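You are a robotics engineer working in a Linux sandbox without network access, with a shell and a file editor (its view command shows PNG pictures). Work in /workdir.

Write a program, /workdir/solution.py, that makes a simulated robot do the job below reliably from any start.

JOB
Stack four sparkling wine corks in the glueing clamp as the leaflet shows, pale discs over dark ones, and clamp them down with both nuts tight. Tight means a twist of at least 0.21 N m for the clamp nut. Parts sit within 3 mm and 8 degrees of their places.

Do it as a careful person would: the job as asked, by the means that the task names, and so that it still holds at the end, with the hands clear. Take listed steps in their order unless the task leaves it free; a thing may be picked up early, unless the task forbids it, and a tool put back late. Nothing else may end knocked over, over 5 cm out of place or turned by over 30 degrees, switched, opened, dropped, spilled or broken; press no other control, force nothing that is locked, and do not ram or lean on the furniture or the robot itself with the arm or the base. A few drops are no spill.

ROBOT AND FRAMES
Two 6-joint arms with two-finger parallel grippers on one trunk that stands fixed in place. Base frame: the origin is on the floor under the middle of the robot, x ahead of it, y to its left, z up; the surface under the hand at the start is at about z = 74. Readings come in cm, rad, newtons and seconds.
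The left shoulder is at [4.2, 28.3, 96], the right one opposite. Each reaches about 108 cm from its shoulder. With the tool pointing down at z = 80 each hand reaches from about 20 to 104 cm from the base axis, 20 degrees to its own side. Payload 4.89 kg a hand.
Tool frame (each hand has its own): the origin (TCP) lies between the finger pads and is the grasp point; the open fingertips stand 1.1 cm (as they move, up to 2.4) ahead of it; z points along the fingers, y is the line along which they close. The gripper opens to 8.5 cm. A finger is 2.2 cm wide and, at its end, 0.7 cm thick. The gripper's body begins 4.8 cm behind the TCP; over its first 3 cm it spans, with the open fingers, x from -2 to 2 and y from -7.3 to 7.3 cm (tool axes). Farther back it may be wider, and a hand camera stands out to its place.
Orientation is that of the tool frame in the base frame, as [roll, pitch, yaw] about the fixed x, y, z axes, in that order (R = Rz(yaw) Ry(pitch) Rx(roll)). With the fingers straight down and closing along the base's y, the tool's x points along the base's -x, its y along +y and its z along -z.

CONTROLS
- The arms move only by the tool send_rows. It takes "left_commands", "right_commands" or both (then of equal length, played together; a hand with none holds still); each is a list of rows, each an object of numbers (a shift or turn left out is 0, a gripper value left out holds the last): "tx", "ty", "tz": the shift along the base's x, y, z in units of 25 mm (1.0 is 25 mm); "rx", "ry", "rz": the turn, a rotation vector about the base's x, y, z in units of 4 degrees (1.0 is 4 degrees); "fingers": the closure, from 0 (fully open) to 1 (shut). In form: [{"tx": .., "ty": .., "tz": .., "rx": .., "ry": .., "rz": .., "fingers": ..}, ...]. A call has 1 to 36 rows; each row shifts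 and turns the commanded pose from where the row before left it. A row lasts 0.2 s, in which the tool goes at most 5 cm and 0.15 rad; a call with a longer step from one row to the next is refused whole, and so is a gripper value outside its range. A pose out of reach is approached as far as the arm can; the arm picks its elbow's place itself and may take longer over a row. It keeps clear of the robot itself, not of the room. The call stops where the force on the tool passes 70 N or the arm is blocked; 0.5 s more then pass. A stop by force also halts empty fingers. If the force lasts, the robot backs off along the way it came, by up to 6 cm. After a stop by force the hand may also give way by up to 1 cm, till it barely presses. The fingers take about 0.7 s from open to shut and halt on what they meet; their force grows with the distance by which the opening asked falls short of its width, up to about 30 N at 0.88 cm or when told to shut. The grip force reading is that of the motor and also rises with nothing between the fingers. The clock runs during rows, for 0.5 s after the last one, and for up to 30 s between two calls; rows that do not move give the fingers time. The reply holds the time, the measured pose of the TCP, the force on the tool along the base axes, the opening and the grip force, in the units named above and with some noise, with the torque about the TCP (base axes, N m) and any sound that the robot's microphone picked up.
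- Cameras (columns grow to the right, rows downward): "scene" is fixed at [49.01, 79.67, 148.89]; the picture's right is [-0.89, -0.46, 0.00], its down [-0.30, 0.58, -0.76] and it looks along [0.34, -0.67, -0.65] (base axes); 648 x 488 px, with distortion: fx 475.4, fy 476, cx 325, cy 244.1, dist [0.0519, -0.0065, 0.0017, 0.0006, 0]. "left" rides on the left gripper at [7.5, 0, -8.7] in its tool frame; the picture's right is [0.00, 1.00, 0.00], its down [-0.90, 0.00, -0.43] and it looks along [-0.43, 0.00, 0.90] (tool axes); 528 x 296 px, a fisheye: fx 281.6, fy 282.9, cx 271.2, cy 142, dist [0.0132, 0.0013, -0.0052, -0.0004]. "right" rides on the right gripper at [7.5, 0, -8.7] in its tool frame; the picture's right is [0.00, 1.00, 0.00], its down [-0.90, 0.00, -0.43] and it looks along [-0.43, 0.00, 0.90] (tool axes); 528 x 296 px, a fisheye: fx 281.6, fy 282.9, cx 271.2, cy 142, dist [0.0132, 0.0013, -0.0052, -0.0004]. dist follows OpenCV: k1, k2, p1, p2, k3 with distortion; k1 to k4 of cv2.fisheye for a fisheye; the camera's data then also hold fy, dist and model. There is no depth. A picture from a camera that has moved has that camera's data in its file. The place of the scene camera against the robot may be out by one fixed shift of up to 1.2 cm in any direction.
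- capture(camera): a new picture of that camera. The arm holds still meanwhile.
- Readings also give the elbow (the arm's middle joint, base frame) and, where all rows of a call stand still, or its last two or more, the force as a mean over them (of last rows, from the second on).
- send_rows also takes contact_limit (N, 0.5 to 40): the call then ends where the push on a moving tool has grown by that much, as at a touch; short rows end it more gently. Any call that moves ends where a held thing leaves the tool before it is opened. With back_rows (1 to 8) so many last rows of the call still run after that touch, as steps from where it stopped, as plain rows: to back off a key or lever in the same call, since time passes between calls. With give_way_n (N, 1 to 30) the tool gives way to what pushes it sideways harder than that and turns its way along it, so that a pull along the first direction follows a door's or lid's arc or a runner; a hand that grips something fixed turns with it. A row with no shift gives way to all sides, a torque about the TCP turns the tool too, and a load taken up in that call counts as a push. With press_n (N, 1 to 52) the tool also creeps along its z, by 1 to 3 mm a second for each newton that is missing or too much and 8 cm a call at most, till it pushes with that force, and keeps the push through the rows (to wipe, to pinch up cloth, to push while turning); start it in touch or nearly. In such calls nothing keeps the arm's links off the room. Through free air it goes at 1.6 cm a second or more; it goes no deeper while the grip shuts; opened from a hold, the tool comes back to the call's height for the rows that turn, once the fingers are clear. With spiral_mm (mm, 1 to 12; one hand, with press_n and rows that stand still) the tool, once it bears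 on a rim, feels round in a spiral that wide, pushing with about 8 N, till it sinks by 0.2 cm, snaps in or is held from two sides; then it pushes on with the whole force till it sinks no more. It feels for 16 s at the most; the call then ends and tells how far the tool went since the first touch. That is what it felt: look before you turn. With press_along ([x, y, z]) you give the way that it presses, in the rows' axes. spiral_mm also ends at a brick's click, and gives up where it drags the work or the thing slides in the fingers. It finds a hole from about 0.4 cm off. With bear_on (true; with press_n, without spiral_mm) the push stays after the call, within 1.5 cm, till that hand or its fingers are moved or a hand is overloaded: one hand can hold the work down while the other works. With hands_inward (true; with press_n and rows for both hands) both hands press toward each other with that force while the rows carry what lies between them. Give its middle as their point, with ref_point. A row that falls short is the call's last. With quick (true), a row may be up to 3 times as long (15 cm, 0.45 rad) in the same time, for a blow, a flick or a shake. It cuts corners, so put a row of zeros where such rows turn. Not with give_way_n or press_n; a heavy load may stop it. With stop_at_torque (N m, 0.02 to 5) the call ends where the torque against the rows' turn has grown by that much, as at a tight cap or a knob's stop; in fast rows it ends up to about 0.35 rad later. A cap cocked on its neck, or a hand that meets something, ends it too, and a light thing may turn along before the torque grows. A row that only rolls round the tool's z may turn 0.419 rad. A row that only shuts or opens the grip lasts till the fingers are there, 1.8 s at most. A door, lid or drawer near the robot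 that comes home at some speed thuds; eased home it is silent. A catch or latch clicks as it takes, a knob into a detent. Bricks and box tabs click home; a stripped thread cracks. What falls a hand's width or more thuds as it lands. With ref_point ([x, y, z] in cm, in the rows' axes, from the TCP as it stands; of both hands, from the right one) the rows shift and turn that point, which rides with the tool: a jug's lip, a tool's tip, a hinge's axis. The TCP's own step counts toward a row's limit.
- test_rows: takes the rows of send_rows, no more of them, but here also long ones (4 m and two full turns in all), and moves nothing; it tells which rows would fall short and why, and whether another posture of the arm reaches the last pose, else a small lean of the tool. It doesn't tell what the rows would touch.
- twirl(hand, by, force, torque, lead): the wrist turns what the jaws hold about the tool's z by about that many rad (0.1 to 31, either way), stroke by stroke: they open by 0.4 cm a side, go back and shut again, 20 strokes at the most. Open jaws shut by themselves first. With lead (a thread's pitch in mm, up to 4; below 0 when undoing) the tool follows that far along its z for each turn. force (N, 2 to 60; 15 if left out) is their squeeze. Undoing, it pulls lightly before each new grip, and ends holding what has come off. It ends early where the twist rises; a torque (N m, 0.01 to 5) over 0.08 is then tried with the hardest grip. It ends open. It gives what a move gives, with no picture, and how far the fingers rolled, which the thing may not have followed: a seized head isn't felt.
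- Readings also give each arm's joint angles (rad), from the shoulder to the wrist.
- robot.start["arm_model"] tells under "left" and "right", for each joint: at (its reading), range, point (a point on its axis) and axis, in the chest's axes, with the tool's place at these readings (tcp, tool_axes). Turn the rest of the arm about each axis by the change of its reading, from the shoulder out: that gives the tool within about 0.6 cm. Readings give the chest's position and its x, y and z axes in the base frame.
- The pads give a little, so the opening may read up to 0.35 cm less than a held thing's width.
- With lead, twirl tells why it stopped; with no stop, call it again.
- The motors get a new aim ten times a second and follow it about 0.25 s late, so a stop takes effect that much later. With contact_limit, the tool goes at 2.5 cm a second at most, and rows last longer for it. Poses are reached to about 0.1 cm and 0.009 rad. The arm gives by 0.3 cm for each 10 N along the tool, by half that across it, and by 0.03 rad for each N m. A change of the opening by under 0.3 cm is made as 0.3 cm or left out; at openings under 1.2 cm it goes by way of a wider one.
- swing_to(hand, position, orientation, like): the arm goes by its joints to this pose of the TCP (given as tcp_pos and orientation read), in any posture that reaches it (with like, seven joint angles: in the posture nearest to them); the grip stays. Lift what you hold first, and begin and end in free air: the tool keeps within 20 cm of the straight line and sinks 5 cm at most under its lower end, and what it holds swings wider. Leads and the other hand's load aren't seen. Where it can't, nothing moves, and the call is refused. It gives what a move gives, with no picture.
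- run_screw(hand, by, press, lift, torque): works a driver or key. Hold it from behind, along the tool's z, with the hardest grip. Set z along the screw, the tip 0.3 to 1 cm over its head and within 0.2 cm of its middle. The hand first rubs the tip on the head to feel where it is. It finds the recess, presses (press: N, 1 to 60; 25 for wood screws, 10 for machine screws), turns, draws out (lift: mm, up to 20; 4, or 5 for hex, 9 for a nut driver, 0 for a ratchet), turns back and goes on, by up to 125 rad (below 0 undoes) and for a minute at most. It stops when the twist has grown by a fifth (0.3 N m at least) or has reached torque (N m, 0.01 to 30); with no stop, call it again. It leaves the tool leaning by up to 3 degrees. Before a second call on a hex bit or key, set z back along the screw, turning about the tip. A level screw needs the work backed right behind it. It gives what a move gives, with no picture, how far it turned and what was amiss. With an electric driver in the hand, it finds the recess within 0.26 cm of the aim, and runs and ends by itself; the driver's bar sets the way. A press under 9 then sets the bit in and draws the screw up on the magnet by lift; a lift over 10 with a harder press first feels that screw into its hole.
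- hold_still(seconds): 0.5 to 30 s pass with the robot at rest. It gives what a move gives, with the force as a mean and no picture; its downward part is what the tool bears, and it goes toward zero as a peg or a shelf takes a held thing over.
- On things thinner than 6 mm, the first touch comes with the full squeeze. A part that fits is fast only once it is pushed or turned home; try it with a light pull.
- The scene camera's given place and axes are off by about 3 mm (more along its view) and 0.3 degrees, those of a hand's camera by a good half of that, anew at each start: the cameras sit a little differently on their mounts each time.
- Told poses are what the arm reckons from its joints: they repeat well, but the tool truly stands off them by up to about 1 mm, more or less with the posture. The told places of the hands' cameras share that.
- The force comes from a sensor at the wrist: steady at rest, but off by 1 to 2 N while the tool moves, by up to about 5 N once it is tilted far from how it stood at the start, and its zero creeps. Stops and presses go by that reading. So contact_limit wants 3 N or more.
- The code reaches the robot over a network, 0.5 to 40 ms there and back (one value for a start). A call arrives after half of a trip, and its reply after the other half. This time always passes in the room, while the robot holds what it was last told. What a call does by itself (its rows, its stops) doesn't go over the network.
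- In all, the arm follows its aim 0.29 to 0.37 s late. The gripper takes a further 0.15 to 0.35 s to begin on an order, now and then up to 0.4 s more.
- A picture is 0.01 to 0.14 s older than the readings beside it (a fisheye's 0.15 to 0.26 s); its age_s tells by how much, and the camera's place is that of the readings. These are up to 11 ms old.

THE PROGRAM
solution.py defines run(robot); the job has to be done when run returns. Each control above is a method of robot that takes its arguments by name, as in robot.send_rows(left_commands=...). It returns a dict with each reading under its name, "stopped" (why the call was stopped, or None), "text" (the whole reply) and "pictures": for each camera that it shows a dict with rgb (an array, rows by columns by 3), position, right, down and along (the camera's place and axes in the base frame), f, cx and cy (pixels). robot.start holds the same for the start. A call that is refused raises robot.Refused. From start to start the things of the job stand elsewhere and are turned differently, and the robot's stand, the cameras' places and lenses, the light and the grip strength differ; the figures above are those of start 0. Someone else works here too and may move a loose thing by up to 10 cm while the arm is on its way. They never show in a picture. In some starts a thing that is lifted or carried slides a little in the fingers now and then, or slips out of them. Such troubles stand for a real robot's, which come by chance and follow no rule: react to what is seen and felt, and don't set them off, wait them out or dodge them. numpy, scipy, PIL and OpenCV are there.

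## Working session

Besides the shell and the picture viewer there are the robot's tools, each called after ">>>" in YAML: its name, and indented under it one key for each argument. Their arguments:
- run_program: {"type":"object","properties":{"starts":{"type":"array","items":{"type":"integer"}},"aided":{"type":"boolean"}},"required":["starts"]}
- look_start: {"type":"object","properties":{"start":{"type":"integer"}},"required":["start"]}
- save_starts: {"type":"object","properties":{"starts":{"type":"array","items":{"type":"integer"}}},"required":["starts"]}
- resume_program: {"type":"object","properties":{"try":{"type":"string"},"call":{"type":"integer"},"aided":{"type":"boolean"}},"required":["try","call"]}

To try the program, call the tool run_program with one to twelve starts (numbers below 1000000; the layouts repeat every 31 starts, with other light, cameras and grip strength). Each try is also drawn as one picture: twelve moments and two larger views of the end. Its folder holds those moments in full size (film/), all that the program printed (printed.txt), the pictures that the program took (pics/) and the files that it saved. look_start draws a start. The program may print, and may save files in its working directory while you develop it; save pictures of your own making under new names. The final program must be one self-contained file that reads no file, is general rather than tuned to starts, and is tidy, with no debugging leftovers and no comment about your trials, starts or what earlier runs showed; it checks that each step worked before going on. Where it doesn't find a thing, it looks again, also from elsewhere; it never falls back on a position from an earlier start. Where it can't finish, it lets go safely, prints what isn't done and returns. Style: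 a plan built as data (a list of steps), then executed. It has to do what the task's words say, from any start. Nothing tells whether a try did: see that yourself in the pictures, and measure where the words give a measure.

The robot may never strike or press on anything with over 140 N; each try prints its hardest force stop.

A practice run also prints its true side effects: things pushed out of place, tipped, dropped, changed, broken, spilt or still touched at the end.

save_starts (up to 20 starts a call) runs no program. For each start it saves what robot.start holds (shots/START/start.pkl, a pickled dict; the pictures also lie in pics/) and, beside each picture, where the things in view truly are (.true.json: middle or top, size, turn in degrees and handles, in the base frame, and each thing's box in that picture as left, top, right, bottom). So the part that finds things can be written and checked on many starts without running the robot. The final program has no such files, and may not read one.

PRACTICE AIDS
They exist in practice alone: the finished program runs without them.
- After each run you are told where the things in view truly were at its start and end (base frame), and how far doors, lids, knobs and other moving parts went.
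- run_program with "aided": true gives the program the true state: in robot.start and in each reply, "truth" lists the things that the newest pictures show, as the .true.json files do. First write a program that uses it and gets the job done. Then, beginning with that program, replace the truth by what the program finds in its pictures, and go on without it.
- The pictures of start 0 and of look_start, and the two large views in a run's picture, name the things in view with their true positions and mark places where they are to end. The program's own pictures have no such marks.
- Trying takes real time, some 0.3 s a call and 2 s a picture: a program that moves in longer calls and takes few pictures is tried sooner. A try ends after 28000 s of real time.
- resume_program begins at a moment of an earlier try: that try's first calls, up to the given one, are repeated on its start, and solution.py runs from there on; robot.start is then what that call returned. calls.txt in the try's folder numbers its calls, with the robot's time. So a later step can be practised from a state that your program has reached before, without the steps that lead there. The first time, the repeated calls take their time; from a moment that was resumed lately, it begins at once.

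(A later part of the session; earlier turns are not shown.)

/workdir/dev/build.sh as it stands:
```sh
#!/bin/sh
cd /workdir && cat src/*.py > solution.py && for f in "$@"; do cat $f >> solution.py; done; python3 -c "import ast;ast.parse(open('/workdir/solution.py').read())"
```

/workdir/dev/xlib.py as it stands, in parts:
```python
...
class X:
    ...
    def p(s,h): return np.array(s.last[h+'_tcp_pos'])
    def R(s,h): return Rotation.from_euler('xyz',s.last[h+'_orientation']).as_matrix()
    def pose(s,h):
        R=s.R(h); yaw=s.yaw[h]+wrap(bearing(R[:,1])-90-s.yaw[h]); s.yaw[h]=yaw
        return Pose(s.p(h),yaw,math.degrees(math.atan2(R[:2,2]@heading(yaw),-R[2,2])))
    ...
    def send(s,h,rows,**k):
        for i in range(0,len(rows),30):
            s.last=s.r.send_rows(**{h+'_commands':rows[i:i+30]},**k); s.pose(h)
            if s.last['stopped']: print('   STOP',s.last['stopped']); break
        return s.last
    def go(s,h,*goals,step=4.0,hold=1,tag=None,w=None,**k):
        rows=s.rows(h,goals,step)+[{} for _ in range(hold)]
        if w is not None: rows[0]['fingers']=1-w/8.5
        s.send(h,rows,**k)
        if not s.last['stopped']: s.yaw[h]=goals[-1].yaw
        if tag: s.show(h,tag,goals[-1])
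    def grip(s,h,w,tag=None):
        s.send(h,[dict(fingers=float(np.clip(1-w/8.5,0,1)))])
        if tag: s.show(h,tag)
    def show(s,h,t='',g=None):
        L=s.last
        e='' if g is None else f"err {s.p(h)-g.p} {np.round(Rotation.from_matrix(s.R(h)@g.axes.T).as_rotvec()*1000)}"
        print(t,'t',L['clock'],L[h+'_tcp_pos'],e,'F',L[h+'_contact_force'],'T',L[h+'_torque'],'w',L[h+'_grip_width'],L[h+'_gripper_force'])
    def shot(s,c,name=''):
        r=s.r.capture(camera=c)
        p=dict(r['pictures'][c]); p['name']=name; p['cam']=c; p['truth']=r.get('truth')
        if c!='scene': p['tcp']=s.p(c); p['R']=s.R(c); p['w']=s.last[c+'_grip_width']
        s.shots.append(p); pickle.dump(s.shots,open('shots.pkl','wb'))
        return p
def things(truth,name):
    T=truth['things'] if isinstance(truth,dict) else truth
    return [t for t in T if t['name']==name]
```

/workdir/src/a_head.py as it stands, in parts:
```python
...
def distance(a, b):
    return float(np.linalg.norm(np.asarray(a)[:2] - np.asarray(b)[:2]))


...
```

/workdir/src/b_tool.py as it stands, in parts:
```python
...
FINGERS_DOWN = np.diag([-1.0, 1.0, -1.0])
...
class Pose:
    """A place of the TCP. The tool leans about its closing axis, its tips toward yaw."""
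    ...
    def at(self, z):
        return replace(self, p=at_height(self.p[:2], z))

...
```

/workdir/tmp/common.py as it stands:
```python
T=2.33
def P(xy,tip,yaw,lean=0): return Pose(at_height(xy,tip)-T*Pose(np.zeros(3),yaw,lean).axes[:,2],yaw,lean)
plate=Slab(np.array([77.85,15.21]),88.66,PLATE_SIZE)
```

>>> resume_program:
  try: "013_start0"
  call: 471
  aided: true

```text
start 0: the program ran to its end; ended at 1174 s after 64 calls; force stops 0; side effects: none; picture: runs/014_start0/film.png
truly, at the start (base frame, cm): clamp base middle [77.8, 15.3, 79.5], turned 89.0 degrees; cork body middle [84.0, 43.1, 76.2], turned -91.0 degrees; dark cork disc middle [75.9, -13.7, 76.1], turned -75.0 degrees; pale cork disc middle [69.8, -15.3, 76.1], turned -75.0 degrees; press pad middle [93.6, -15.2, 75.2], turned 124.0 degrees; cork body middle [84.2, 50.3, 76.2], turned -91.0 degrees; dark cork disc middle [77.4, -19.1, 76.1], turned -75.0 degrees; pale cork disc middle [71.2, -20.7, 76.1], turned -75.0 degrees; press pad middle [78.5, -43.7, 75.2], turned -112.0 degrees; cork body middle [77.2, 43.3, 76.2], turned -91.0 degrees; dark cork disc middle [78.8, -24.5, 76.1], turned -75.0 degrees; pale cork disc middle [72.6, -26.2, 76.1], turned -75.0 degrees; press pad middle [90.5, 8.1, 75.2], turned 135.0 degrees; cork body middle [77.4, 50.5, 76.2], turned -91.0 degrees; dark cork disc middle [80.2, -29.9, 76.1], turned -75.0 degrees; pale cork disc middle [74.0, -31.6, 76.1], turned -75.0 degrees
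truly, at the end (base frame, cm): clamp base middle [77.8, 15.3, 79.5], turned 89.0 degrees; cork body middle [77.6, 6.9, 77.2], turned 179.0 degrees; dark cork disc middle [78.0, 23.7, 79.3], turned -75.0 degrees; pale cork disc middle [78.0, 23.7, 79.8], turned -74.0 degrees; press pad middle [77.8, 18.0, 81.3], turned 125.0 degrees; cork body middle [77.7, 12.4, 77.2], turned 178.0 degrees; dark cork disc middle [77.8, 18.1, 79.3], turned -74.0 degrees; pale cork disc middle [77.8, 18.1, 79.9], turned -74.0 degrees; press pad middle [77.7, 12.4, 81.4], turned -101.0 degrees; cork body middle [77.8, 18.1, 77.2], turned 178.0 degrees; dark cork disc middle [77.8, 12.4, 79.3], turned -74.0 degrees; pale cork disc middle [77.8, 12.5, 79.9], turned -74.0 degrees; press pad middle [78.0, 23.6, 81.3], turned 135.0 degrees; cork body middle [78.0, 23.7, 77.2], turned 179.0 degrees; dark cork disc middle [77.6, 6.9, 79.3], turned -74.0 degrees; pale cork disc middle [77.6, 6.9, 79.9], turned -75.0 degrees
0.25 -12.8 the twist at the wrist rose to the torque asked for 0.157 2 [] 911.0 [77.55, 2.45, 86.28]
0.25 12.8 the twist at the wrist rose to the torque asked for 0.017 2 [] 928.0 [78.16, 28.04, 86.3]
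H [85.13, 85.3]
0.3 -12.8 the twist at the wrist rose to the torque asked for 0.297 2 [] 956.6 [77.55, 2.44, 86.28]
0.3 12.8 the twist at the wrist rose to the torque asked for 0.0 2 [] 973.8 [78.2, 28.05, 86.3]
H [85.17, 85.29]
0.4 -12.8 the twist at the wrist rose to the torque asked for 1.78 3 [] 1006.0 [77.56, 2.37, 86.22]
0.4 12.8 None 3.997 3 [] 1033.1 [78.17, 28.01, 86.28]
H [85.13, 85.25]
0.55 -12.8 None 3.997 3 [] 1069.5 [77.55, 2.44, 86.18]
0.55 12.8 None 3.997 3 [] 1095.8 [78.17, 28.02, 86.34]
H [85.13, 85.23]
0.8 -12.8 None 3.997 3 [] 1132.5 [77.53, 2.47, 86.21]
0.8 12.8 None 3.997 3 [] 1158.3 [78.08, 28.14, 86.28]
H [85.14, 85.24]
```

```bash
cd /workdir
cat > tmp/e8.py <<'E'
def run(robot):
    x=X(robot); log=open('log.txt','w')
    known=[dict(t) for t in robot.start['truth']]
    def L(*a): print(*a,file=log,flush=True)
    def diff(tr,tag,skip=None):
        for t in tr:
            same=[k for k in known if k['name']==t['name']]
            d=min([np.linalg.norm(np.subtract(k['centre'],t['centre'])) for k in same] or [99])
            if d>.25 and not(skip is not None and distance(t['centre'],skip)<1.5):
                if d<99 and not(t['name']=='press pad' and len(same)<4 and d>11): L('   CHANGED',tag,t['name'],t['centre'],'tilt',t['tilt'],'by',round(d,1))
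                known.append(dict(t))
    def trial(h,name,xy,grip_tip,w0,away):
        x.go(h,x.pose(h).at(max(88,x.p(h)[2])),P(xy,88,0),P(xy,grip_tip+5,0),w=w0,hold=2)
        if distance(x.p(h),xy)>1: L('unreached',name); return
        s=x.shot(h,name+' above'); diff(s['truth'],'above')
        c=min(things(s['truth'],name),key=lambda t:distance(t['centre'],xy),default=None)
        if c is None or distance(c['centre'],xy)>.5: L('gone',name,xy,c and c['centre']); return
        x.go(h,P(xy,grip_tip,0),step=2,contact_limit=8); x.grip(h,0); w=x.last[h+'_grip_width']; off0=np.array(c['centre'])-x.p(h)
        out=[]
        for tag,goals in(('lift',[P(xy,grip_tip+3,0)]),('carry',[P(xy,87.5,0),P(away,87.5,-80)]),('back',[P(xy,87.5,0),P(xy,grip_tip+2,0)])):
            x.go(h,*goals,hold=2); st=x.last['stopped']
            if st: x.send(h,[{}]*6)
            s=x.shot(h,name+' '+tag)
            t=min(things(s['truth'],name),key=lambda t:np.linalg.norm(np.array(t['centre'])-x.p(h)),default=None)
            o=None if t is None else np.round(x.R(h).T@(np.array(t['centre'])-x.p(h))-FINGERS_DOWN.T@off0,2)
            out.append(f"{tag} {o} tilt {t and t['tilt']} w {x.last[h+'_grip_width']}"+(f' STOP {st} at {x.p(h)}' if st else ''))
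            if st: diff(s['truth'],'drop'); break
        L(name,'t',x.last['clock'],'w',w,'|',' | '.join(out))
        if not st: x.go(h,P(xy,grip_tip+.05,0),step=1,contact_limit=8)
        x.grip(h,w0); x.go(h,x.pose(h).at(88))
    tr=robot.start['truth']
    x.go('right',Pose(np.array([60,-24,x.p('right')[2]]),0))
    for c in things(tr,'cork body'): trial('left','cork body',np.array(c['centre'][:2]),76.0,4.5,np.array([72,12.]))
    x.go('left',Pose(np.array([55,40,98.]),0))
    D=sorted(things(tr,'dark cork disc')+things(tr,'pale cork disc'),key=lambda t:-t['centre'][1])[:5]
    for c in D: trial('right',c['name'],np.array(c['centre'][:2]),75.9,4.0,np.array([72,8.]))
    for c in things(tr,'press pad'):
        if -30<c['centre'][1]<0 and c['centre'][0]<90: trial('right',c['name'],np.array(c['centre'][:2]),75.3,3.0,np.array([72,8.]))
E
sh dev/build.sh dev/xlib.py tmp/common.py tmp/e8.py
```

```text
(no output)
```

>>> run_program:
  starts: [1,2,3,4,5,6,7,8]
  aided: true

```text
start 1: the program ran to its end; ended at 227 s after 145 calls; force stops 0; side effects: none; picture: runs/015_start1/film.png
truly, at the start (base frame, cm): clamp base middle [77.4, 7.1, 79.5], turned -95.0 degrees; cork body middle [80.4, 31.5, 76.2], turned -104.0 degrees; dark cork disc middle [83.6, -13.8, 76.1], turned -66.0 degrees; pale cork disc middle [77.8, -16.3, 76.1], turned -66.0 degrees; press pad middle [89.6, 9.7, 75.2], turned -113.0 degrees; cork body middle [82.1, 38.5, 76.2], turned -104.0 degrees; dark cork disc middle [85.9, -18.9, 76.1], turned -66.0 degrees; pale cork disc middle [80.0, -21.5, 76.1], turned -66.0 degrees; press pad middle [64.9, -20.2, 75.2], turned -158.0 degrees; cork body middle [73.7, 33.1, 76.2], turned -104.0 degrees; dark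 cork disc middle [88.1, -24.1, 76.1], turned -66.0 degrees; pale cork disc middle [82.2, -26.6, 76.1], turned -66.0 degrees; press pad middle [86.4, -2.2, 75.2], turned 107.0 degrees; cork body middle [75.5, 40.1, 76.2], turned -104.0 degrees; dark cork disc middle [90.3, -29.2, 76.1], turned -66.0 degrees; pale cork disc middle [84.5, -31.7, 76.1], turned -66.0 degrees
truly, at the end (base frame, cm): clamp base middle [77.4, 7.1, 79.5], turned -95.0 degrees; cork body middle [80.4, 31.4, 76.2], turned -104.0 degrees; dark cork disc middle [83.5, -13.7, 76.1], turned -71.0 degrees; pale cork disc middle [77.8, -16.3, 76.1], turned -68.0 degrees; press pad middle [89.6, 9.7, 75.2], turned -113.0 degrees; cork body middle [82.0, 38.5, 76.2], turned -104.0 degrees; dark cork disc middle [85.8, -18.9, 76.1], turned -67.0 degrees; pale cork disc middle [80.0, -21.5, 76.1], turned -67.0 degrees; press pad middle [64.9, -20.3, 75.2], turned -158.0 degrees; cork body middle [73.7, 33.1, 76.2], turned -106.0 degrees; dark cork disc middle [88.0, -24.1, 76.1], turned -70.0 degrees; pale cork disc middle [82.2, -26.6, 76.1], turned -66.0 degrees; press pad middle [86.3, -2.2, 75.2], turned 108.0 degrees; cork body middle [75.4, 40.2, 76.2], turned -104.0 degrees; dark cork disc middle [90.3, -29.2, 76.1], turned -66.0 degrees; pale cork disc middle [84.5, -31.7, 76.1], turned -66.0 degrees

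start 2: the program ran to its end; ended at 229 s after 141 calls; force stops 0; side effects: none; picture: runs/015_start2/film.png
truly, at the start (base frame, cm): clamp base middle [95.6, 12.4, 79.5], turned 101.0 degrees; cork body middle [91.6, 45.1, 76.2], turned -72.0 degrees; dark cork disc middle [80.1, -15.8, 76.1], turned -105.0 degrees; pale cork disc middle [73.9, -14.2, 76.1], turned -105.0 degrees; press pad middle [93.2, -7.2, 75.2], turned -35.0 degrees; cork body middle [89.3, 51.9, 76.2], turned -72.0 degrees; dark cork disc middle [78.7, -21.3, 76.1], turned -105.0 degrees; pale cork disc middle [72.5, -19.6, 76.1], turned -105.0 degrees; press pad middle [89.8, -28.4, 75.2], turned -34.0 degrees; cork body middle [85.1, 42.9, 76.2], turned -72.0 degrees; dark cork disc middle [77.3, -26.7, 76.1], turned -105.0 degrees; pale cork disc middle [71.1, -25.1, 76.1], turned -105.0 degrees; press pad middle [89.1, -23.0, 75.2], turned -12.0 degrees; cork body middle [82.9, 49.8, 76.2], turned -72.0 degrees; dark cork disc middle [75.9, -32.1, 76.1], turned -105.0 degrees; pale cork disc middle [69.7, -30.5, 76.1], turned -105.0 degrees
truly, at the end (base frame, cm): clamp base middle [95.6, 12.4, 79.5], turned 101.0 degrees; cork body middle [91.6, 45.1, 76.2], turned -72.0 degrees; dark cork disc middle [80.1, -15.8, 76.1], turned -106.0 degrees; pale cork disc middle [73.9, -15.7, 75.9], turned -106.0 degrees; press pad middle [93.2, -7.2, 75.2], turned -35.0 degrees; cork body middle [89.3, 51.9, 76.2], turned -72.0 degrees; dark cork disc middle [78.7, -21.3, 76.1], turned -105.0 degrees; pale cork disc middle [72.5, -19.6, 76.1], turned -107.0 degrees; press pad middle [89.8, -28.4, 75.2], turned -34.0 degrees; cork body middle [85.1, 42.9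, 76.2], turned -72.0 degrees; dark cork disc middle [77.3, -26.7, 76.1], turned -105.0 degrees; pale cork disc middle [71.1, -25.1, 76.1], turned -105.0 degrees; press pad middle [89.1, -23.0, 75.2], turned -12.0 degrees; cork body middle [82.8, 49.7, 76.2], turned -72.0 degrees; dark cork disc middle [75.9, -32.1, 76.1], turned -105.0 degrees; pale cork disc middle [69.7, -30.5, 76.1], turned -105.0 degrees
   STOP stopped in row 3 (right hand): the held thing left the tool; the commanded pose is now the measured one

start 3: the program ran to its end; ended at 199 s after 129 calls; force stops 0; side effects: none; picture: runs/015_start3/film.png
truly, at the start (base frame, cm): clamp base middle [79.7, 9.4, 79.5], turned -81.0 degrees; cork body middle [76.8, 41.8, 76.2], turned -84.0 degrees; dark cork disc middle [78.2, -16.3, 76.1], turned -91.0 degrees; pale cork disc middle [71.8, -16.1, 76.1], turned -91.0 degrees; press pad middle [95.1, -10.5, 75.2], turned 137.0 degrees; cork body middle [76.1, 49.0, 76.2], turned -84.0 degrees; dark cork disc middle [78.0, -21.8, 76.1], turned -91.0 degrees; pale cork disc middle [71.6, -21.7, 76.1], turned -91.0 degrees; press pad middle [89.5, -2.1, 75.2], turned 98.0 degrees; cork body middle [70.1, 41.2, 76.2], turned -84.0 degrees; dark cork disc middle [77.9, -27.4, 76.1], turned -91.0 degrees; pale cork disc middle [71.5, -27.3, 76.1], turned -91.0 degrees; press pad middle [85.8, -18.6, 75.2], turned -171.0 degrees; cork body middle [69.4, 48.3, 76.2], turned -84.0 degrees; dark cork disc middle [77.7, -33.0, 76.1], turned -91.0 degrees; pale cork disc middle [71.3, -32.9, 76.1], turned -91.0 degrees
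truly, at the end (base frame, cm): clamp base middle [79.7, 9.4, 79.5], turned -81.0 degrees; cork body middle [76.8, 41.8, 76.2], turned -87.0 degrees; dark cork disc middle [77.5, -12.5, 75.0], turned -101.0 degrees; pale cork disc middle [71.8, -16.0, 76.1], turned -91.0 degrees; press pad middle [95.1, -10.5, 75.2], turned 137.0 degrees; cork body middle [76.1, 49.0, 76.2], turned -84.0 degrees; dark cork disc middle [78.1, -21.7, 76.1], turned -90.0 degrees; pale cork disc middle [72.4, -12.1, 74.9], turned 68.0 degrees; press pad middle [89.5, -2.1, 75.2], turned 98.0 degrees; cork body middle [70.1, 41.2, 76.2], turned -84.0 degrees; dark cork disc middle [77.9, -27.4, 76.1], turned -91.0 degrees; pale cork disc middle [71.4, -27.3, 76.1], turned -91.0 degrees; press pad middle [85.8, -18.6, 75.2], turned -171.0 degrees; cork body middle [69.4, 48.2, 76.2], turned -89.0 degrees; dark cork disc middle [77.7, -33.0, 76.1], turned -91.0 degrees; pale cork disc middle [71.3, -32.9, 76.1], turned -91.0 degrees
   STOP stopped in row 7 (right hand): the held thing left the tool; the commanded pose is now the measured one
   STOP stopped in row 10 (right hand): the held thing left the tool; the commanded pose is now the measured one
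   STOP stopped in row 4 (right hand): the held thing left the tool; the commanded pose is now the measured one

start 4: the program ran to its end; ended at 186 s after 119 calls; force stops 0; side effects: none; picture: runs/015_start4/film.png
truly, at the start (base frame, cm): clamp base middle [81.8, 6.5, 79.5], turned -86.0 degrees; cork body middle [82.8, 41.7, 76.2], turned -102.0 degrees; dark cork disc middle [74.4, -14.9, 76.1], turned -77.0 degrees; pale cork disc middle [68.2, -16.3, 76.1], turned -77.0 degrees; press pad middle [86.1, -30.9, 75.2], turned 78.0 degrees; cork body middle [84.3, 48.7, 76.2], turned -102.0 degrees; dark cork disc middle [75.6, -20.4, 76.1], turned -77.0 degrees; pale cork disc middle [69.4, -21.8, 76.1], turned -77.0 degrees; press pad middle [98.8, -2.2, 75.2], turned 7.0 degrees; cork body middle [76.2, 43.0, 76.2], turned -102.0 degrees; dark cork disc middle [76.8, -25.9, 76.1], turned -77.0 degrees; pale cork disc middle [70.6, -27.2, 76.1], turned -77.0 degrees; press pad middle [94.6, 8.2, 75.2], turned 13.0 degrees; cork body middle [77.6, 50.1, 76.2], turned -102.0 degrees; dark cork disc middle [78.0, -31.3, 76.1], turned -77.0 degrees; pale cork disc middle [71.8, -32.7, 76.1], turned -77.0 degrees
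truly, at the end (base frame, cm): clamp base middle [81.8, 6.5, 79.5], turned -86.0 degrees; cork body middle [82.9, 41.7, 76.2], turned -102.0 degrees; dark cork disc middle [74.4, -14.9, 76.1], turned -76.0 degrees; pale cork disc middle [68.2, -16.3, 76.1], turned -77.0 degrees; press pad middle [86.1, -30.9, 75.2], turned 78.0 degrees; cork body middle [84.3, 48.6, 76.2], turned -101.0 degrees; dark cork disc middle [75.6, -20.4, 76.1], turned -77.0 degrees; pale cork disc middle [69.3, -21.8, 76.1], turned -78.0 degrees; press pad middle [98.8, -2.2, 75.2], turned 7.0 degrees; cork body middle [76.2, 43.0, 76.2], turned -102.0 degrees; dark cork disc middle [76.9, -25.9, 76.1], turned -77.0 degrees; pale cork disc middle [70.6, -27.2, 76.1], turned -77.0 degrees; press pad middle [94.6, 8.2, 75.2], turned 13.0 degrees; cork body middle [77.6, 50.1, 76.2], turned -102.0 degrees; dark cork disc middle [78.0, -31.3, 76.1], turned -77.0 degrees; pale cork disc middle [71.8, -32.7, 76.1], turned -77.0 degrees

start 5: the program ran to its end; ended at 204 s after 132 calls; force stops 0; side effects: none; picture: runs/015_start5/film.png
truly, at the start (base frame, cm): clamp base middle [81.9, 12.0, 79.5], turned 78.0 degrees; cork body middle [85.5, 42.4, 76.2], turned -108.0 degrees; dark cork disc middle [88.4, -10.2, 76.1], turned -87.0 degrees; pale cork disc middle [82.0, -10.5, 76.1], turned -87.0 degrees; press pad middle [69.7, -20.4, 75.2], turned 107.0 degrees; cork body middle [87.8, 49.2, 76.2], turned -108.0 degrees; dark cork disc middle [88.6, -15.8, 76.1], turned -87.0 degrees; pale cork disc middle [82.3, -16.1, 76.1], turned -87.0 degrees; press pad middle [92.7, 8.7, 75.2], turned -146.0 degrees; cork body middle [79.0, 44.5, 76.2], turned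 -108.0 degrees; dark cork disc middle [88.9, -21.4, 76.1], turned -87.0 degrees; pale cork disc middle [82.5, -21.7, 76.1], turned -87.0 degrees; press pad middle [99.5, -15.6, 75.2], turned 177.0 degrees; cork body middle [81.3, 51.4, 76.2], turned -108.0 degrees; dark cork disc middle [89.2, -27.0, 76.1], turned -87.0 degrees; pale cork disc middle [82.8, -27.3, 76.1], turned -87.0 degrees
truly, at the end (base frame, cm): clamp base middle [81.9, 12.0, 79.5], turned 78.0 degrees; cork body middle [85.5, 42.3, 76.2], turned -108.0 degrees; dark cork disc middle [88.4, -10.2, 76.1], turned -88.0 degrees; pale cork disc middle [82.0, -10.5, 76.1], turned -88.0 degrees; press pad middle [69.7, -20.3, 75.2], turned 108.0 degrees; cork body middle [87.7, 49.2, 76.2], turned -108.0 degrees; dark cork disc middle [88.6, -15.8, 76.1], turned -88.0 degrees; pale cork disc middle [76.5, -7.4, 74.3], turned -30.0 degrees; press pad middle [92.7, 8.7, 75.2], turned -146.0 degrees; cork body middle [79.1, 44.5, 76.2], turned -108.0 degrees; dark cork disc middle [88.9, -21.4, 76.1], turned -89.0 degrees; pale cork disc middle [82.5, -21.7, 76.1], turned -87.0 degrees; press pad middle [99.5, -15.6, 75.2], turned 177.0 degrees; cork body middle [81.4, 51.4, 76.2], turned -108.0 degrees; dark cork disc middle [89.2, -27.0, 76.1], turned -87.0 degrees; pale cork disc middle [82.8, -27.3, 76.1], turned -87.0 degrees
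   STOP stopped in row 7 (right hand): the held thing left the tool; the commanded pose is now the measured one

start 6: the program ran to its end; ended at 201 s after 130 calls; force stops 0; side effects: none; picture: runs/015_start6/film.png
truly, at the start (base frame, cm): clamp base middle [82.9, 7.6, 79.5], turned -95.0 degrees; cork body middle [77.8, 31.8, 76.2], turned -80.0 degrees; dark cork disc middle [75.9, -14.8, 76.1], turned -72.0 degrees; pale cork disc middle [69.8, -16.7, 76.1], turned -72.0 degrees; press pad middle [96.0, 3.6, 75.2], turned -67.0 degrees; cork body middle [76.6, 38.9, 76.2], turned -80.0 degrees; dark cork disc middle [77.6, -20.1, 76.1], turned -72.0 degrees; pale cork disc middle [71.5, -22.1, 76.1], turned -72.0 degrees; press pad middle [98.4, -12.3, 75.2], turned 14.0 degrees; cork body middle [71.1, 30.7, 76.2], turned -80.0 degrees; dark cork disc middle [79.3, -25.4, 76.1], turned -72.0 degrees; pale cork disc middle [73.2, -27.4, 76.1], turned -72.0 degrees; press pad middle [88.6, -18.4, 75.2], turned -41.0 degrees; cork body middle [69.9, 37.8, 76.2], turned -80.0 degrees; dark cork disc middle [81.0, -30.8, 76.1], turned -72.0 degrees; pale cork disc middle [74.9, -32.7, 76.1], turned -72.0 degrees
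truly, at the end (base frame, cm): clamp base middle [82.9, 7.6, 79.5], turned -95.0 degrees; cork body middle [77.8, 31.9, 76.2], turned -72.0 degrees; dark cork disc middle [75.9, -14.8, 76.1], turned -72.0 degrees; pale cork disc middle [69.8, -16.7, 76.1], turned -72.0 degrees; press pad middle [96.0, 3.6, 75.2], turned -67.0 degrees; cork body middle [76.6, 38.8, 76.2], turned -80.0 degrees; dark cork disc middle [77.6, -20.1, 76.1], turned -72.0 degrees; pale cork disc middle [71.5, -22.1, 76.1], turned -72.0 degrees; press pad middle [98.4, -12.3, 75.2], turned 14.0 degrees; cork body middle [71.1, 30.7, 76.2], turned -79.0 degrees; dark cork disc middle [73.8, 5.1, 74.3], turned -140.0 degrees; pale cork disc middle [73.2, -27.4, 76.1], turned -72.0 degrees; press pad middle [88.5, -18.4, 75.2], turned -44.0 degrees; cork body middle [69.9, 37.9, 76.2], turned -81.0 degrees; dark cork disc middle [81.0, -30.8, 76.1], turned -72.0 degrees; pale cork disc middle [74.9, -32.7, 76.1], turned -72.0 degrees
   STOP stopped in row 15 (right hand): the held thing left the tool; the commanded pose is now the measured one

start 7: the program ran to its end; ended at 196 s after 128 calls; force stops 0; side effects: none; picture: runs/015_start7/film.png
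truly, at the start (base frame, cm): clamp base middle [90.6, 15.9, 79.5], turned 83.0 degrees; cork body middle [75.8, 42.1, 76.2], turned -97.0 degrees; dark cork disc middle [88.8, -7.8, 76.1], turned -96.0 degrees; pale cork disc middle [82.5, -7.2, 76.1], turned -96.0 degrees; press pad middle [66.4, -21.0, 75.2], turned 63.0 degrees; cork body middle [76.6, 49.3, 76.2], turned -97.0 degrees; dark cork disc middle [88.3, -13.4, 76.1], turned -96.0 degrees; pale cork disc middle [81.9, -12.8, 76.1], turned -96.0 degrees; press pad middle [95.8, -11.1, 75.2], turned 26.0 degrees; cork body middle [69.0, 43.0, 76.2], turned -97.0 degrees; dark cork disc middle [87.8, -19.0, 76.1], turned -96.0 degrees; pale cork disc middle [81.4, -18.3, 76.1], turned -96.0 degrees; press pad middle [83.7, -33.4, 75.2], turned -117.0 degrees; cork body middle [69.9, 50.1, 76.2], turned -97.0 degrees; dark cork disc middle [87.2, -24.5, 76.1], turned -96.0 degrees; pale cork disc middle [80.8, -23.9, 76.1], turned -96.0 degrees
truly, at the end (base frame, cm): clamp base middle [90.6, 15.9, 79.5], turned 83.0 degrees; cork body middle [75.8, 42.0, 76.2], turned -92.0 degrees; dark cork disc middle [88.9, -7.8, 76.1], turned -96.0 degrees; pale cork disc middle [82.5, -7.2, 76.1], turned -95.0 degrees; press pad middle [66.3, -21.0, 75.2], turned 63.0 degrees; cork body middle [76.7, 49.3, 76.2], turned -90.0 degrees; dark cork disc middle [88.3, -13.5, 76.1], turned -95.0 degrees; pale cork disc middle [82.0, -12.8, 76.1], turned -90.0 degrees; press pad middle [95.8, -11.1, 75.2], turned 26.0 degrees; cork body middle [69.0, 43.0, 76.2], turned -93.0 degrees; dark cork disc middle [87.8, -19.0, 76.1], turned -96.0 degrees; pale cork disc middle [80.8, -2.2, 74.3], turned -112.0 degrees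; press pad middle [83.7, -33.4, 75.2], turned -117.0 degrees; cork body middle [69.9, 50.1, 76.2], turned -97.0 degrees; dark cork disc middle [87.2, -24.5, 76.1], turned -96.0 degrees; pale cork disc middle [80.8, -23.9, 76.1], turned -96.0 degrees
   STOP stopped in row 5 (right hand): the held thing left the tool; the commanded pose is now the measured one
   STOP stopped in row 9 (right hand): the held thing left the tool; the commanded pose is now the measured one

start 8: the program ran to its end; ended at 184 s after 119 calls; force stops 0; side effects: none; picture: runs/015_start8/film.png
truly, at the start (base frame, cm): clamp base middle [82.3, 11.1, 79.5], turned -90.0 degrees; cork body middle [83.8, 45.1, 76.2], turned -66.0 degrees; dark cork disc middle [76.1, -11.4, 76.1], turned -83.0 degrees; pale cork disc middle [69.7, -12.1, 76.1], turned -83.0 degrees; press pad middle [92.5, 12.1, 75.2], turned -135.0 degrees; cork body middle [80.8, 51.6, 76.2], turned -66.0 degrees; dark cork disc middle [76.8, -16.9, 76.1], turned -83.0 degrees; pale cork disc middle [70.4, -17.7, 76.1], turned -83.0 degrees; press pad middle [69.2, 7.6, 75.2], turned 3.0 degrees; cork body middle [77.6, 42.3, 76.2], turned -66.0 degrees; dark cork disc middle [77.5, -22.5, 76.1], turned -83.0 degrees; pale cork disc middle [71.1, -23.3, 76.1], turned -83.0 degrees; press pad middle [73.6, -41.9, 75.2], turned 171.0 degrees; cork body middle [74.6, 48.8, 76.2], turned -66.0 degrees; dark cork disc middle [78.1, -28.0, 76.1], turned -83.0 degrees; pale cork disc middle [71.8, -28.8, 76.1], turned -83.0 degrees
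truly, at the end (base frame, cm): clamp base middle [82.3, 11.1, 79.5], turned -90.0 degrees; cork body middle [83.8, 45.1, 76.2], turned -72.0 degrees; dark cork disc middle [76.1, -11.5, 76.1], turned -83.0 degrees; pale cork disc middle [69.8, -12.2, 76.1], turned -83.0 degrees; press pad middle [92.5, 12.1, 75.2], turned -135.0 degrees; cork body middle [80.9, 51.6, 76.2], turned -66.0 degrees; dark cork disc middle [76.8, -16.9, 76.1], turned -83.0 degrees; pale cork disc middle [70.5, -17.7, 76.1], turned -83.0 degrees; press pad middle [69.2, 7.6, 75.2], turned 3.0 degrees; cork body middle [77.6, 42.3, 76.2], turned -66.0 degrees; dark cork disc middle [77.3, -22.6, 76.1], turned -83.0 degrees; pale cork disc middle [71.1, -23.3, 76.1], turned -83.0 degrees; press pad middle [73.6, -41.9, 75.2], turned 171.0 degrees; cork body middle [74.6, 48.8, 76.2], turned -66.0 degrees; dark cork disc middle [78.1, -28.0, 76.1], turned -83.0 degrees; pale cork disc middle [71.8, -28.8, 76.1], turned -83.0 degrees
   STOP stopped in row 3 (left hand): the force on the tool changed by as much as was asked; the commanded pose now lies on the row's line, as far along as the tool got
```

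```bash
cd /workdir && python3 - <<'E'
import re
for i in range(1,9):
    print('== start',i)
    n=0
    for l in open(f'runs/015_start{i}/log.txt'):
        v=[abs(float(a)) for m in re.findall(r'(?:lift|carry|back) \[([^\]]*)\]',l) for a in m.split()]
        tl=[int(a) for a in re.findall(r'tilt (\d+)',l)]
        if 'STOP' in l or not v or max(v)>.17 or max(tl or [0])>2:
            print(re.sub(r' +',' ',l.replace('stopped in row','row').replace('; the commanded pose is now the measured one','').replace('the held thing left the tool','LEFT').replace(' cork','').strip())[:260])
        else: n+=1
    print('  clean',n)
E
```

```text
== start 1
  clean 11
== start 2
cork body t 20.4 w 3.03 | lift [-0.01 0.02 -0.04] tilt 0 w 3.03 | carry [0.02 0.01 0.34] tilt 0 w 3.03 | back [-0.02 -0.01 0.33] tilt 0 w 3.03
CHANGED drop pale disc [73.9, -15.7, 75.9] tilt 24 by 1.5
pale disc t 102.4 w 3.09 | lift [ 0.01 -1.5 3.09] tilt 24 w 0.0 STOP row 3 (right hand): LEFT at [ 73.91 -14.19 81.2 ]
pale disc t 141.5 w 3.09 | lift [-0.01 -0.01 -0.02] tilt 0 w 3.09 | carry [ 0.01 -0.02 0.23] tilt 0 w 3.03 | back [-0.08 -0. 0.2 ] tilt 1 w 3.03
  clean 8
== start 3
CHANGED drop dark disc [77.5, -12.5, 75.0] tilt 29 by 4.0
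dark disc t 119.8 w 3.04 | lift [ 0. 0.09 -0.01] tilt 1 w 3.04 | carry [-2.89 -3.02 12.68] tilt 29 w 0.0 STOP row 7 (right hand): LEFT at [76.25 -8.52 89.82]
CHANGED drop pale disc [72.4, -12.1, 74.9] tilt 155 by 4.2
pale disc t 138.8 w 3.04 | lift [-0.04 0.01 0.03] tilt 0 w 3.04 | carry [-0.02 -0.03 -0.04] tilt 0 w 3.04 | back [ 0.25 2.22 11.54] tilt 0 w 0.0 STOP row 10 (right hand): LEFT at [ 71.65 -18.27 89.81]
dark disc t 152.2 w 3.04 | lift [ 0.03 0.14 -0.04] tilt 0 w 3.04 | carry [-0.58 -1.37 11.51] tilt 0 w 0.0 STOP row 4 (right hand): LEFT at [ 77.72 -20.31 89.8 ]
unreached press pad
  clean 7
== start 4
  clean 9
== start 5
CHANGED drop pale disc [76.5, -7.4, 74.3] tilt 0 by 6.6
pale disc t 160.8 w 3.04 | lift [ 0.05 -0.03 -0.01] tilt 1 w 3.04 | carry [ 0.05 -0.05 0.06] tilt 0 w 3.04 | back [-5.2 -1.38 11.54] tilt 0 w 0.0 STOP row 7 (right hand): LEFT at [78.27 -6.71 89.8 ]
dark disc t 179.2 w 3.08 | lift [-0.07 0.08 -0.05] tilt 1 w 3.08 | carry [-0.05 0.08 -0.02] tilt 0 w 3.08 | back [-0.08 0.01 0.19] tilt 0 w 3.04
  clean 8
== start 6
CHANGED drop dark disc [73.8, 5.1, 74.3] tilt 0 by 20.1
dark disc t 176.8 w 3.04 | lift [ 0. 0. -0.02] tilt 0 w 3.04 | carry [-2.9 1.15 13.33] tilt 0 w 0.0 STOP row 15 (right hand): LEFT at [72.13 7.86 89.81]
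  clean 9
== start 7
pale disc t 138.7 w 3.08 | lift [-0.04 -0.1 0.03] tilt 1 w 3.08 | carry [-2.02 -2.58 11.58] tilt 0 w 0.0 STOP row 5 (right hand): LEFT at [80.47 -9.9 89.85]
CHANGED drop pale disc [80.8, -2.2, 74.3] tilt 0 by 5.6
pale disc t 173.2 w 3.08 | lift [-0.01 -0.01 0.05] tilt 1 w 3.08 | carry [-6.18 2.01 11.51] tilt 0 w 0.0 STOP row 9 (right hand): LEFT at [76.57 -4.63 89.8 ]
  clean 8
== start 8
cork body t 19.8 w 3.07 | lift [-0.05 -0.01 0.06] tilt 0 w 3.07 | carry [0.02 0.04 0.31] tilt 0 w 3.04 | back [0.01 0.04 0.7 ] tilt 0 w 3.04
  clean 8
```

```bash
cd /workdir
python3 - <<'E'
s=open('/workdir/tmp/e8.py').read()
i=s.index("    for c in things(tr,'cork body')")
s=s[:i]+'''    x.go('left',Pose(np.array([55,40,98.]),0))
    D=sorted(things(tr,'dark cork disc')+things(tr,'pale cork disc'),key=lambda t:-t['centre'][1])[:6]
    for rep in range(3):
        for c in D: trial('right',c['name'],np.array(c['centre'][:2]),74.8,4.0,np.array([72,8.]))
        for c in things(tr,'press pad'):
            if -30<c['centre'][1]<0 and c['centre'][0]<90: trial('right',c['name'],np.array(c['centre'][:2]),74.9,3.0,np.array([72,8.]))
    x.go('right',Pose(np.array([55,-24,98.]),0))
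    for rep in range(2):
        for c in things(tr,'cork body'): trial('left','cork body',np.array(c['centre'][:2]),75.6,4.5,np.array([72,12.]))
'''
s=s.replace("P(xy,87.5,0),P(away,87.5,-80)","P(xy,87.5,0),P(away,87.5,-80)")
open('/workdir/tmp/e9.py','w').write(s)
E
sh dev/build.sh dev/xlib.py tmp/common.py tmp/e9.py
cat > tmp/slips.py <<'E'
import re,sys,glob
for d in sorted(glob.glob(f'/workdir/runs/{sys.argv[1]}_start*')):
    print('==',d[-8:]); n={}
    for l in open(d+'/log.txt'):
        v=[abs(float(a)) for m in re.findall(r'(?:lift|carry|back) \[([^\]]*)\]',l) for a in m.split()]
        tl=[int(a) for a in re.findall(r'tilt (\d+)',l)]
        if 'STOP' in l or not v or max(v)>.17 or max(tl or [0])>2:
            print(re.sub(r' +',' ',l.replace('stopped in row','row').replace('; the commanded pose is now the measured one','').replace('the held thing left the tool','LEFT').replace(' cork','').strip())[:220])
        else: k=l.split(' t ')[0].split()[-1]; n[k]=n.get(k,0)+1
    print('  clean',n)
E
```

```text
(no output)
```

>>> run_program:
  starts: [3,6,7]
  aided: true

```text
start 3: the program ran to its end; ended at 559 s after 350 calls; force stops 0; side effects: none; picture: runs/016_start3/film.png
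truly, at the start (base frame, cm): clamp base middle [79.7, 9.4, 79.5], turned -81.0 degrees; cork body middle [76.8, 41.8, 76.2], turned -84.0 degrees; dark cork disc middle [78.2, -16.3, 76.1], turned -91.0 degrees; pale cork disc middle [71.8, -16.1, 76.1], turned -91.0 degrees; press pad middle [95.1, -10.5, 75.2], turned 137.0 degrees; cork body middle [76.1, 49.0, 76.2], turned -84.0 degrees; dark cork disc middle [78.0, -21.8, 76.1], turned -91.0 degrees; pale cork disc middle [71.6, -21.7, 76.1], turned -91.0 degrees; press pad middle [89.5, -2.1, 75.2], turned 98.0 degrees; cork body middle [70.1, 41.2, 76.2], turned -84.0 degrees; dark cork disc middle [77.9, -27.4, 76.1], turned -91.0 degrees; pale cork disc middle [71.5, -27.3, 76.1], turned -91.0 degrees; press pad middle [85.8, -18.6, 75.2], turned -171.0 degrees; cork body middle [69.4, 48.3, 76.2], turned -84.0 degrees; dark cork disc middle [77.7, -33.0, 76.1], turned -91.0 degrees; pale cork disc middle [71.3, -32.9, 76.1], turned -91.0 degrees
truly, at the end (base frame, cm): clamp base middle [79.7, 9.4, 79.5], turned -81.0 degrees; cork body middle [76.9, 41.7, 76.2], turned -86.0 degrees; dark cork disc middle [78.3, -16.1, 76.1], turned -89.0 degrees; pale cork disc middle [71.9, -16.4, 76.1], turned -90.0 degrees; press pad middle [95.1, -10.5, 75.2], turned 137.0 degrees; cork body middle [76.2, 49.0, 76.2], turned -85.0 degrees; dark cork disc middle [78.2, -22.1, 76.1], turned -90.0 degrees; pale cork disc middle [71.9, -21.4, 76.1], turned -90.0 degrees; press pad middle [89.5, -2.1, 75.2], turned 98.0 degrees; cork body middle [70.0, 41.2, 76.2], turned -85.0 degrees; dark cork disc middle [78.2, -27.3, 76.1], turned -90.0 degrees; pale cork disc middle [71.8, -27.3, 76.1], turned -90.0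 degrees; press pad middle [85.7, -18.5, 75.2], turned -175.0 degrees; cork body middle [69.3, 48.3, 76.2], turned -85.0 degrees; dark cork disc middle [78.1, -32.5, 76.1], turned -92.0 degrees; pale cork disc middle [71.7, -31.1, 75.9], turned -92.0 degrees
   STOP stopped in row 3 (right hand): the force on the tool changed by as much as was asked; the commanded pose now lies on the row's line, as far along as the tool got
   STOP stopped in row 3 (right hand): the force on the tool changed by as much as was asked; the commanded pose now lies on the row's line, as far along as the tool got

start 6: the program ran to its end; ended at 366 s after 237 calls; force stops 0; side effects: none; picture: runs/016_start6/film.png
truly, at the start (base frame, cm): clamp base middle [82.9, 7.6, 79.5], turned -95.0 degrees; cork body middle [77.8, 31.8, 76.2], turned -80.0 degrees; dark cork disc middle [75.9, -14.8, 76.1], turned -72.0 degrees; pale cork disc middle [69.8, -16.7, 76.1], turned -72.0 degrees; press pad middle [96.0, 3.6, 75.2], turned -67.0 degrees; cork body middle [76.6, 38.9, 76.2], turned -80.0 degrees; dark cork disc middle [77.6, -20.1, 76.1], turned -72.0 degrees; pale cork disc middle [71.5, -22.1, 76.1], turned -72.0 degrees; press pad middle [98.4, -12.3, 75.2], turned 14.0 degrees; cork body middle [71.1, 30.7, 76.2], turned -80.0 degrees; dark cork disc middle [79.3, -25.4, 76.1], turned -72.0 degrees; pale cork disc middle [73.2, -27.4, 76.1], turned -72.0 degrees; press pad middle [88.6, -18.4, 75.2], turned -41.0 degrees; cork body middle [69.9, 37.8, 76.2], turned -80.0 degrees; dark cork disc middle [81.0, -30.8, 76.1], turned -72.0 degrees; pale cork disc middle [74.9, -32.7, 76.1], turned -72.0 degrees
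truly, at the end (base frame, cm): clamp base middle [82.9, 7.6, 79.5], turned -95.0 degrees; cork body middle [74.4, 33.3, 76.2], turned -81.0 degrees; dark cork disc middle [76.4, -12.8, 76.5], turned -3.0 degrees; pale cork disc middle [70.5, -16.4, 76.1], turned -73.0 degrees; press pad middle [96.0, 3.6, 75.2], turned -67.0 degrees; cork body middle [76.5, 38.9, 76.2], turned -72.0 degrees; dark cork disc middle [78.1, -20.1, 76.1], turned -74.0 degrees; pale cork disc middle [71.9, -21.8, 76.1], turned -73.0 degrees; press pad middle [98.4, -12.3, 75.2], turned 14.0 degrees; cork body middle [71.1, 30.7, 76.2], turned -80.0 degrees; dark cork disc middle [79.4, -25.4, 76.1], turned -73.0 degrees; pale cork disc middle [73.3, -26.7, 76.1], turned -74.0 degrees; press pad middle [88.5, -18.4, 75.2], turned -45.0 degrees; cork body middle [69.9, 37.8, 76.2], turned -74.0 degrees; dark cork disc middle [79.4, -31.5, 75.7], turned -76.0 degrees; pale cork disc middle [74.4, -32.2, 76.1], turned -76.0 degrees
   STOP stopped in row 4 (right hand): the force on the tool changed by as much as was asked; the commanded pose now lies on the row's line, as far along as the tool got
   STOP stopped in row 3 (right hand): the held thing left the tool; the commanded pose is now the measured one
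   STOP stopped in row 3 (right hand): the force on the tool changed by as much as was asked; the commanded pose now lies on the row's line, as far along as the tool got
   STOP stopped in row 3 (left hand): the force on the tool changed by as much as was asked; the commanded pose now lies on the row's line, as far along as the tool got

start 7: the program ran to its end; ended at 316 s after 204 calls; force stops 0; side effects: none; picture: runs/016_start7/film.png
truly, at the start (base frame, cm): clamp base middle [90.6, 15.9, 79.5], turned 83.0 degrees; cork body middle [75.8, 42.1, 76.2], turned -97.0 degrees; dark cork disc middle [88.8, -7.8, 76.1], turned -96.0 degrees; pale cork disc middle [82.5, -7.2, 76.1], turned -96.0 degrees; press pad middle [66.4, -21.0, 75.2], turned 63.0 degrees; cork body middle [76.6, 49.3, 76.2], turned -97.0 degrees; dark cork disc middle [88.3, -13.4, 76.1], turned -96.0 degrees; pale cork disc middle [81.9, -12.8, 76.1], turned -96.0 degrees; press pad middle [95.8, -11.1, 75.2], turned 26.0 degrees; cork body middle [69.0, 43.0, 76.2], turned -97.0 degrees; dark cork disc middle [87.8, -19.0, 76.1], turned -96.0 degrees; pale cork disc middle [81.4, -18.3, 76.1], turned -96.0 degrees; press pad middle [83.7, -33.4, 75.2], turned -117.0 degrees; cork body middle [69.9, 50.1, 76.2], turned -97.0 degrees; dark cork disc middle [87.2, -24.5, 76.1], turned -96.0 degrees; pale cork disc middle [80.8, -23.9, 76.1], turned -96.0 degrees
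truly, at the end (base frame, cm): clamp base middle [90.6, 15.9, 79.5], turned 83.0 degrees; cork body middle [75.8, 42.1, 76.2], turned -96.0 degrees; dark cork disc middle [89.1, -7.0, 76.5], turned -1.0 degrees; pale cork disc middle [82.5, -8.6, 76.1], turned -90.0 degrees; press pad middle [66.2, -21.1, 75.2], turned 67.0 degrees; cork body middle [76.6, 49.3, 76.2], turned -96.0 degrees; dark cork disc middle [88.8, -13.8, 76.1], turned -91.0 degrees; pale cork disc middle [82.4, -13.7, 76.1], turned -91.0 degrees; press pad middle [95.8, -11.1, 75.2], turned 26.0 degrees; cork body middle [69.1, 43.0, 76.2], turned -90.0 degrees; dark cork disc middle [88.6, -19.4, 76.1], turned -91.0 degrees; pale cork disc middle [82.3, -19.3, 76.1], turned -91.0 degrees; press pad middle [83.7, -33.4, 75.2], turned -117.0 degrees; cork body middle [69.9, 50.0, 76.2], turned -90.0 degrees; dark cork disc middle [88.3, -25.1, 76.1], turned -92.0 degrees; pale cork disc middle [82.1, -25.0, 76.1], turned -91.0 degrees
   STOP stopped in row 3 (right hand): the held thing left the tool; the commanded pose is now the measured one
   STOP stopped in row 15 (right hand): the held thing left the tool; the commanded pose is now the measured one
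```

```bash
cd /workdir && python3 tmp/slips.py 016 | grep -v -E "^(gone|CHANGED above (dark|pale))" | cut -c1-200; grep -h "CHANGED above cork" runs/016_start*/log.txt
```

```text
== 6_start3
dark disc t 42.1 w 3.04 | lift [ 0.02 -0.4 0.05] tilt 0 w 3.04 | carry [ 0.04 -0.42 0.01] tilt 0 w 3.04 | back [-0.05 -0.44 0.03] tilt 0 w 3.04
pale disc t 62.3 w 3.04 | lift [-0.04 -0.51 0.05] tilt 0 w 3.04 | carry [ 0.04 -0.52 0. ] tilt 0 w 3.04 | back [-0.04 -0.46 -0.03] tilt 0 w 3.04
unreached press pad
dark disc t 188.0 w 3.04 | lift [-0.01 -0.08 -0.02] tilt 0 w 3.04 | carry [-0.01 -0.21 0.02] tilt 1 w 3.04 | back [-0.04 -0.15 0.04] tilt 0 w 3.04
pale disc t 213.3 w 3.04 | lift [-0.02 -0.28 0.02] tilt 0 w 3.04 | carry [ 0.02 -0.33 0. ] tilt 0 w 3.04 | back [-0.06 -0.31 0.06] tilt 0 w 3.04
unreached press pad
pale disc t 259.9 w 3.04 | lift [ 0.02 -0.18 -0.01] tilt 0 w 3.04 | carry [ 0.04 -0.19 0.01] tilt 0 w 3.04 | back [ 0.07 -0.18 0.22] tilt 0 w 3.04
pale disc t 300.8 w 3.04 | lift [-0.04 -0.19 0.07] tilt 0 w 3.04 | carry [-0.05 -0.2 0.03] tilt 0 w 3.04 | back [-0.11 -0.11 0.07] tilt 0 w 3.04
pale disc t 341.7 w 3.04 | lift [ 0.08 -0.13 0.03] tilt 0 w 3.04 | carry [ 0.04 -0.23 0.04] tilt 0 w 3.04 | back [-0.01 -0.17 0.53] tilt 0 w 3.04
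unreached press pad
  clean {'disc': 8, 'pad': 3, 'body': 8}
== 6_start6
dark disc t 59.7 w 3.04 | lift [-0.07 -0.51 -0.01] tilt 0 w 3.04 | carry [-0.12 -0.42 0.01] tilt 0 w 3.04 | back [ 0.02 -0.49 0.02] tilt 0 w 3.04
dark disc t 112.1 w 2.44 | lift [-0.06 0.35 -0.41] tilt 89 w 2.44 | carry [-0.11 0.38 -0.41] tilt 88 w 2.48 | back [-0.06 0.41 -0.45] tilt 88 w 2.48
pale disc t 141.7 w 3.04 | lift [-0.08 0.41 0.02] tilt 0 w 3.04 | carry [-0.1 0.45 -0. ] tilt 0 w 3.04 | back [-0.1 0.46 0. ] tilt 0 w 3.04
press pad t 232.3 w 1.52 | lift [ 0.06 0.01 -0.04] tilt 0 w 1.52 | carry [-0.05 -0.06 0.3 ] tilt 0 w 1.52 | back [ 0.04 -0. 0.61] tilt 0 w 1.49
CHANGED above body [74.4, 33.3, 76.2] tilt 0 by 3.7
cork body t 258.2 w 3.07 | lift [-0.01 -0.01 -0.02] tilt 0 w 3.07 | carry [-0.06 -0.01 0.37] tilt 0 w 3.04 | back [-0.07 -0.02 0.34] tilt 0 w 3.04
cork body t 320.8 w 3.04 | lift [ 0.05 -0.05 -0.01] tilt 1 w 3.04 | carry [-0. -0.01 0.02] tilt 1 w 3.04 | back [-0. 0.01 0.32] tilt 0 w 3.04
  clean {'disc': 4, 'pad': 2, 'body': 4}
== 6_start7
dark disc t 41.6 w 2.45 | lift [-0.13 0.48 -0.46] tilt 90 w 2.45 | carry [-0.07 0.64 -0.33] tilt 89 w 2.4 | back [-0.12 0.48 -0.4 ] tilt 89 w 2.4
press pad t 148.1 w 1.51 | lift [-0.07 -0. 0.02] tilt 0 w 1.51 | carry [0.01 0.09 0.02] tilt 0 w 1.51 | back [ 0. -0.02 1.96] tilt 0 w 0.0 STOP row 15 (right hand): LEFT at [ 66.39 -21.03 79.26]
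  clean {'disc': 1, 'pad': 2, 'body': 8}
   CHANGED above cork body [74.4, 33.3, 76.2] tilt 0 by 3.7
```

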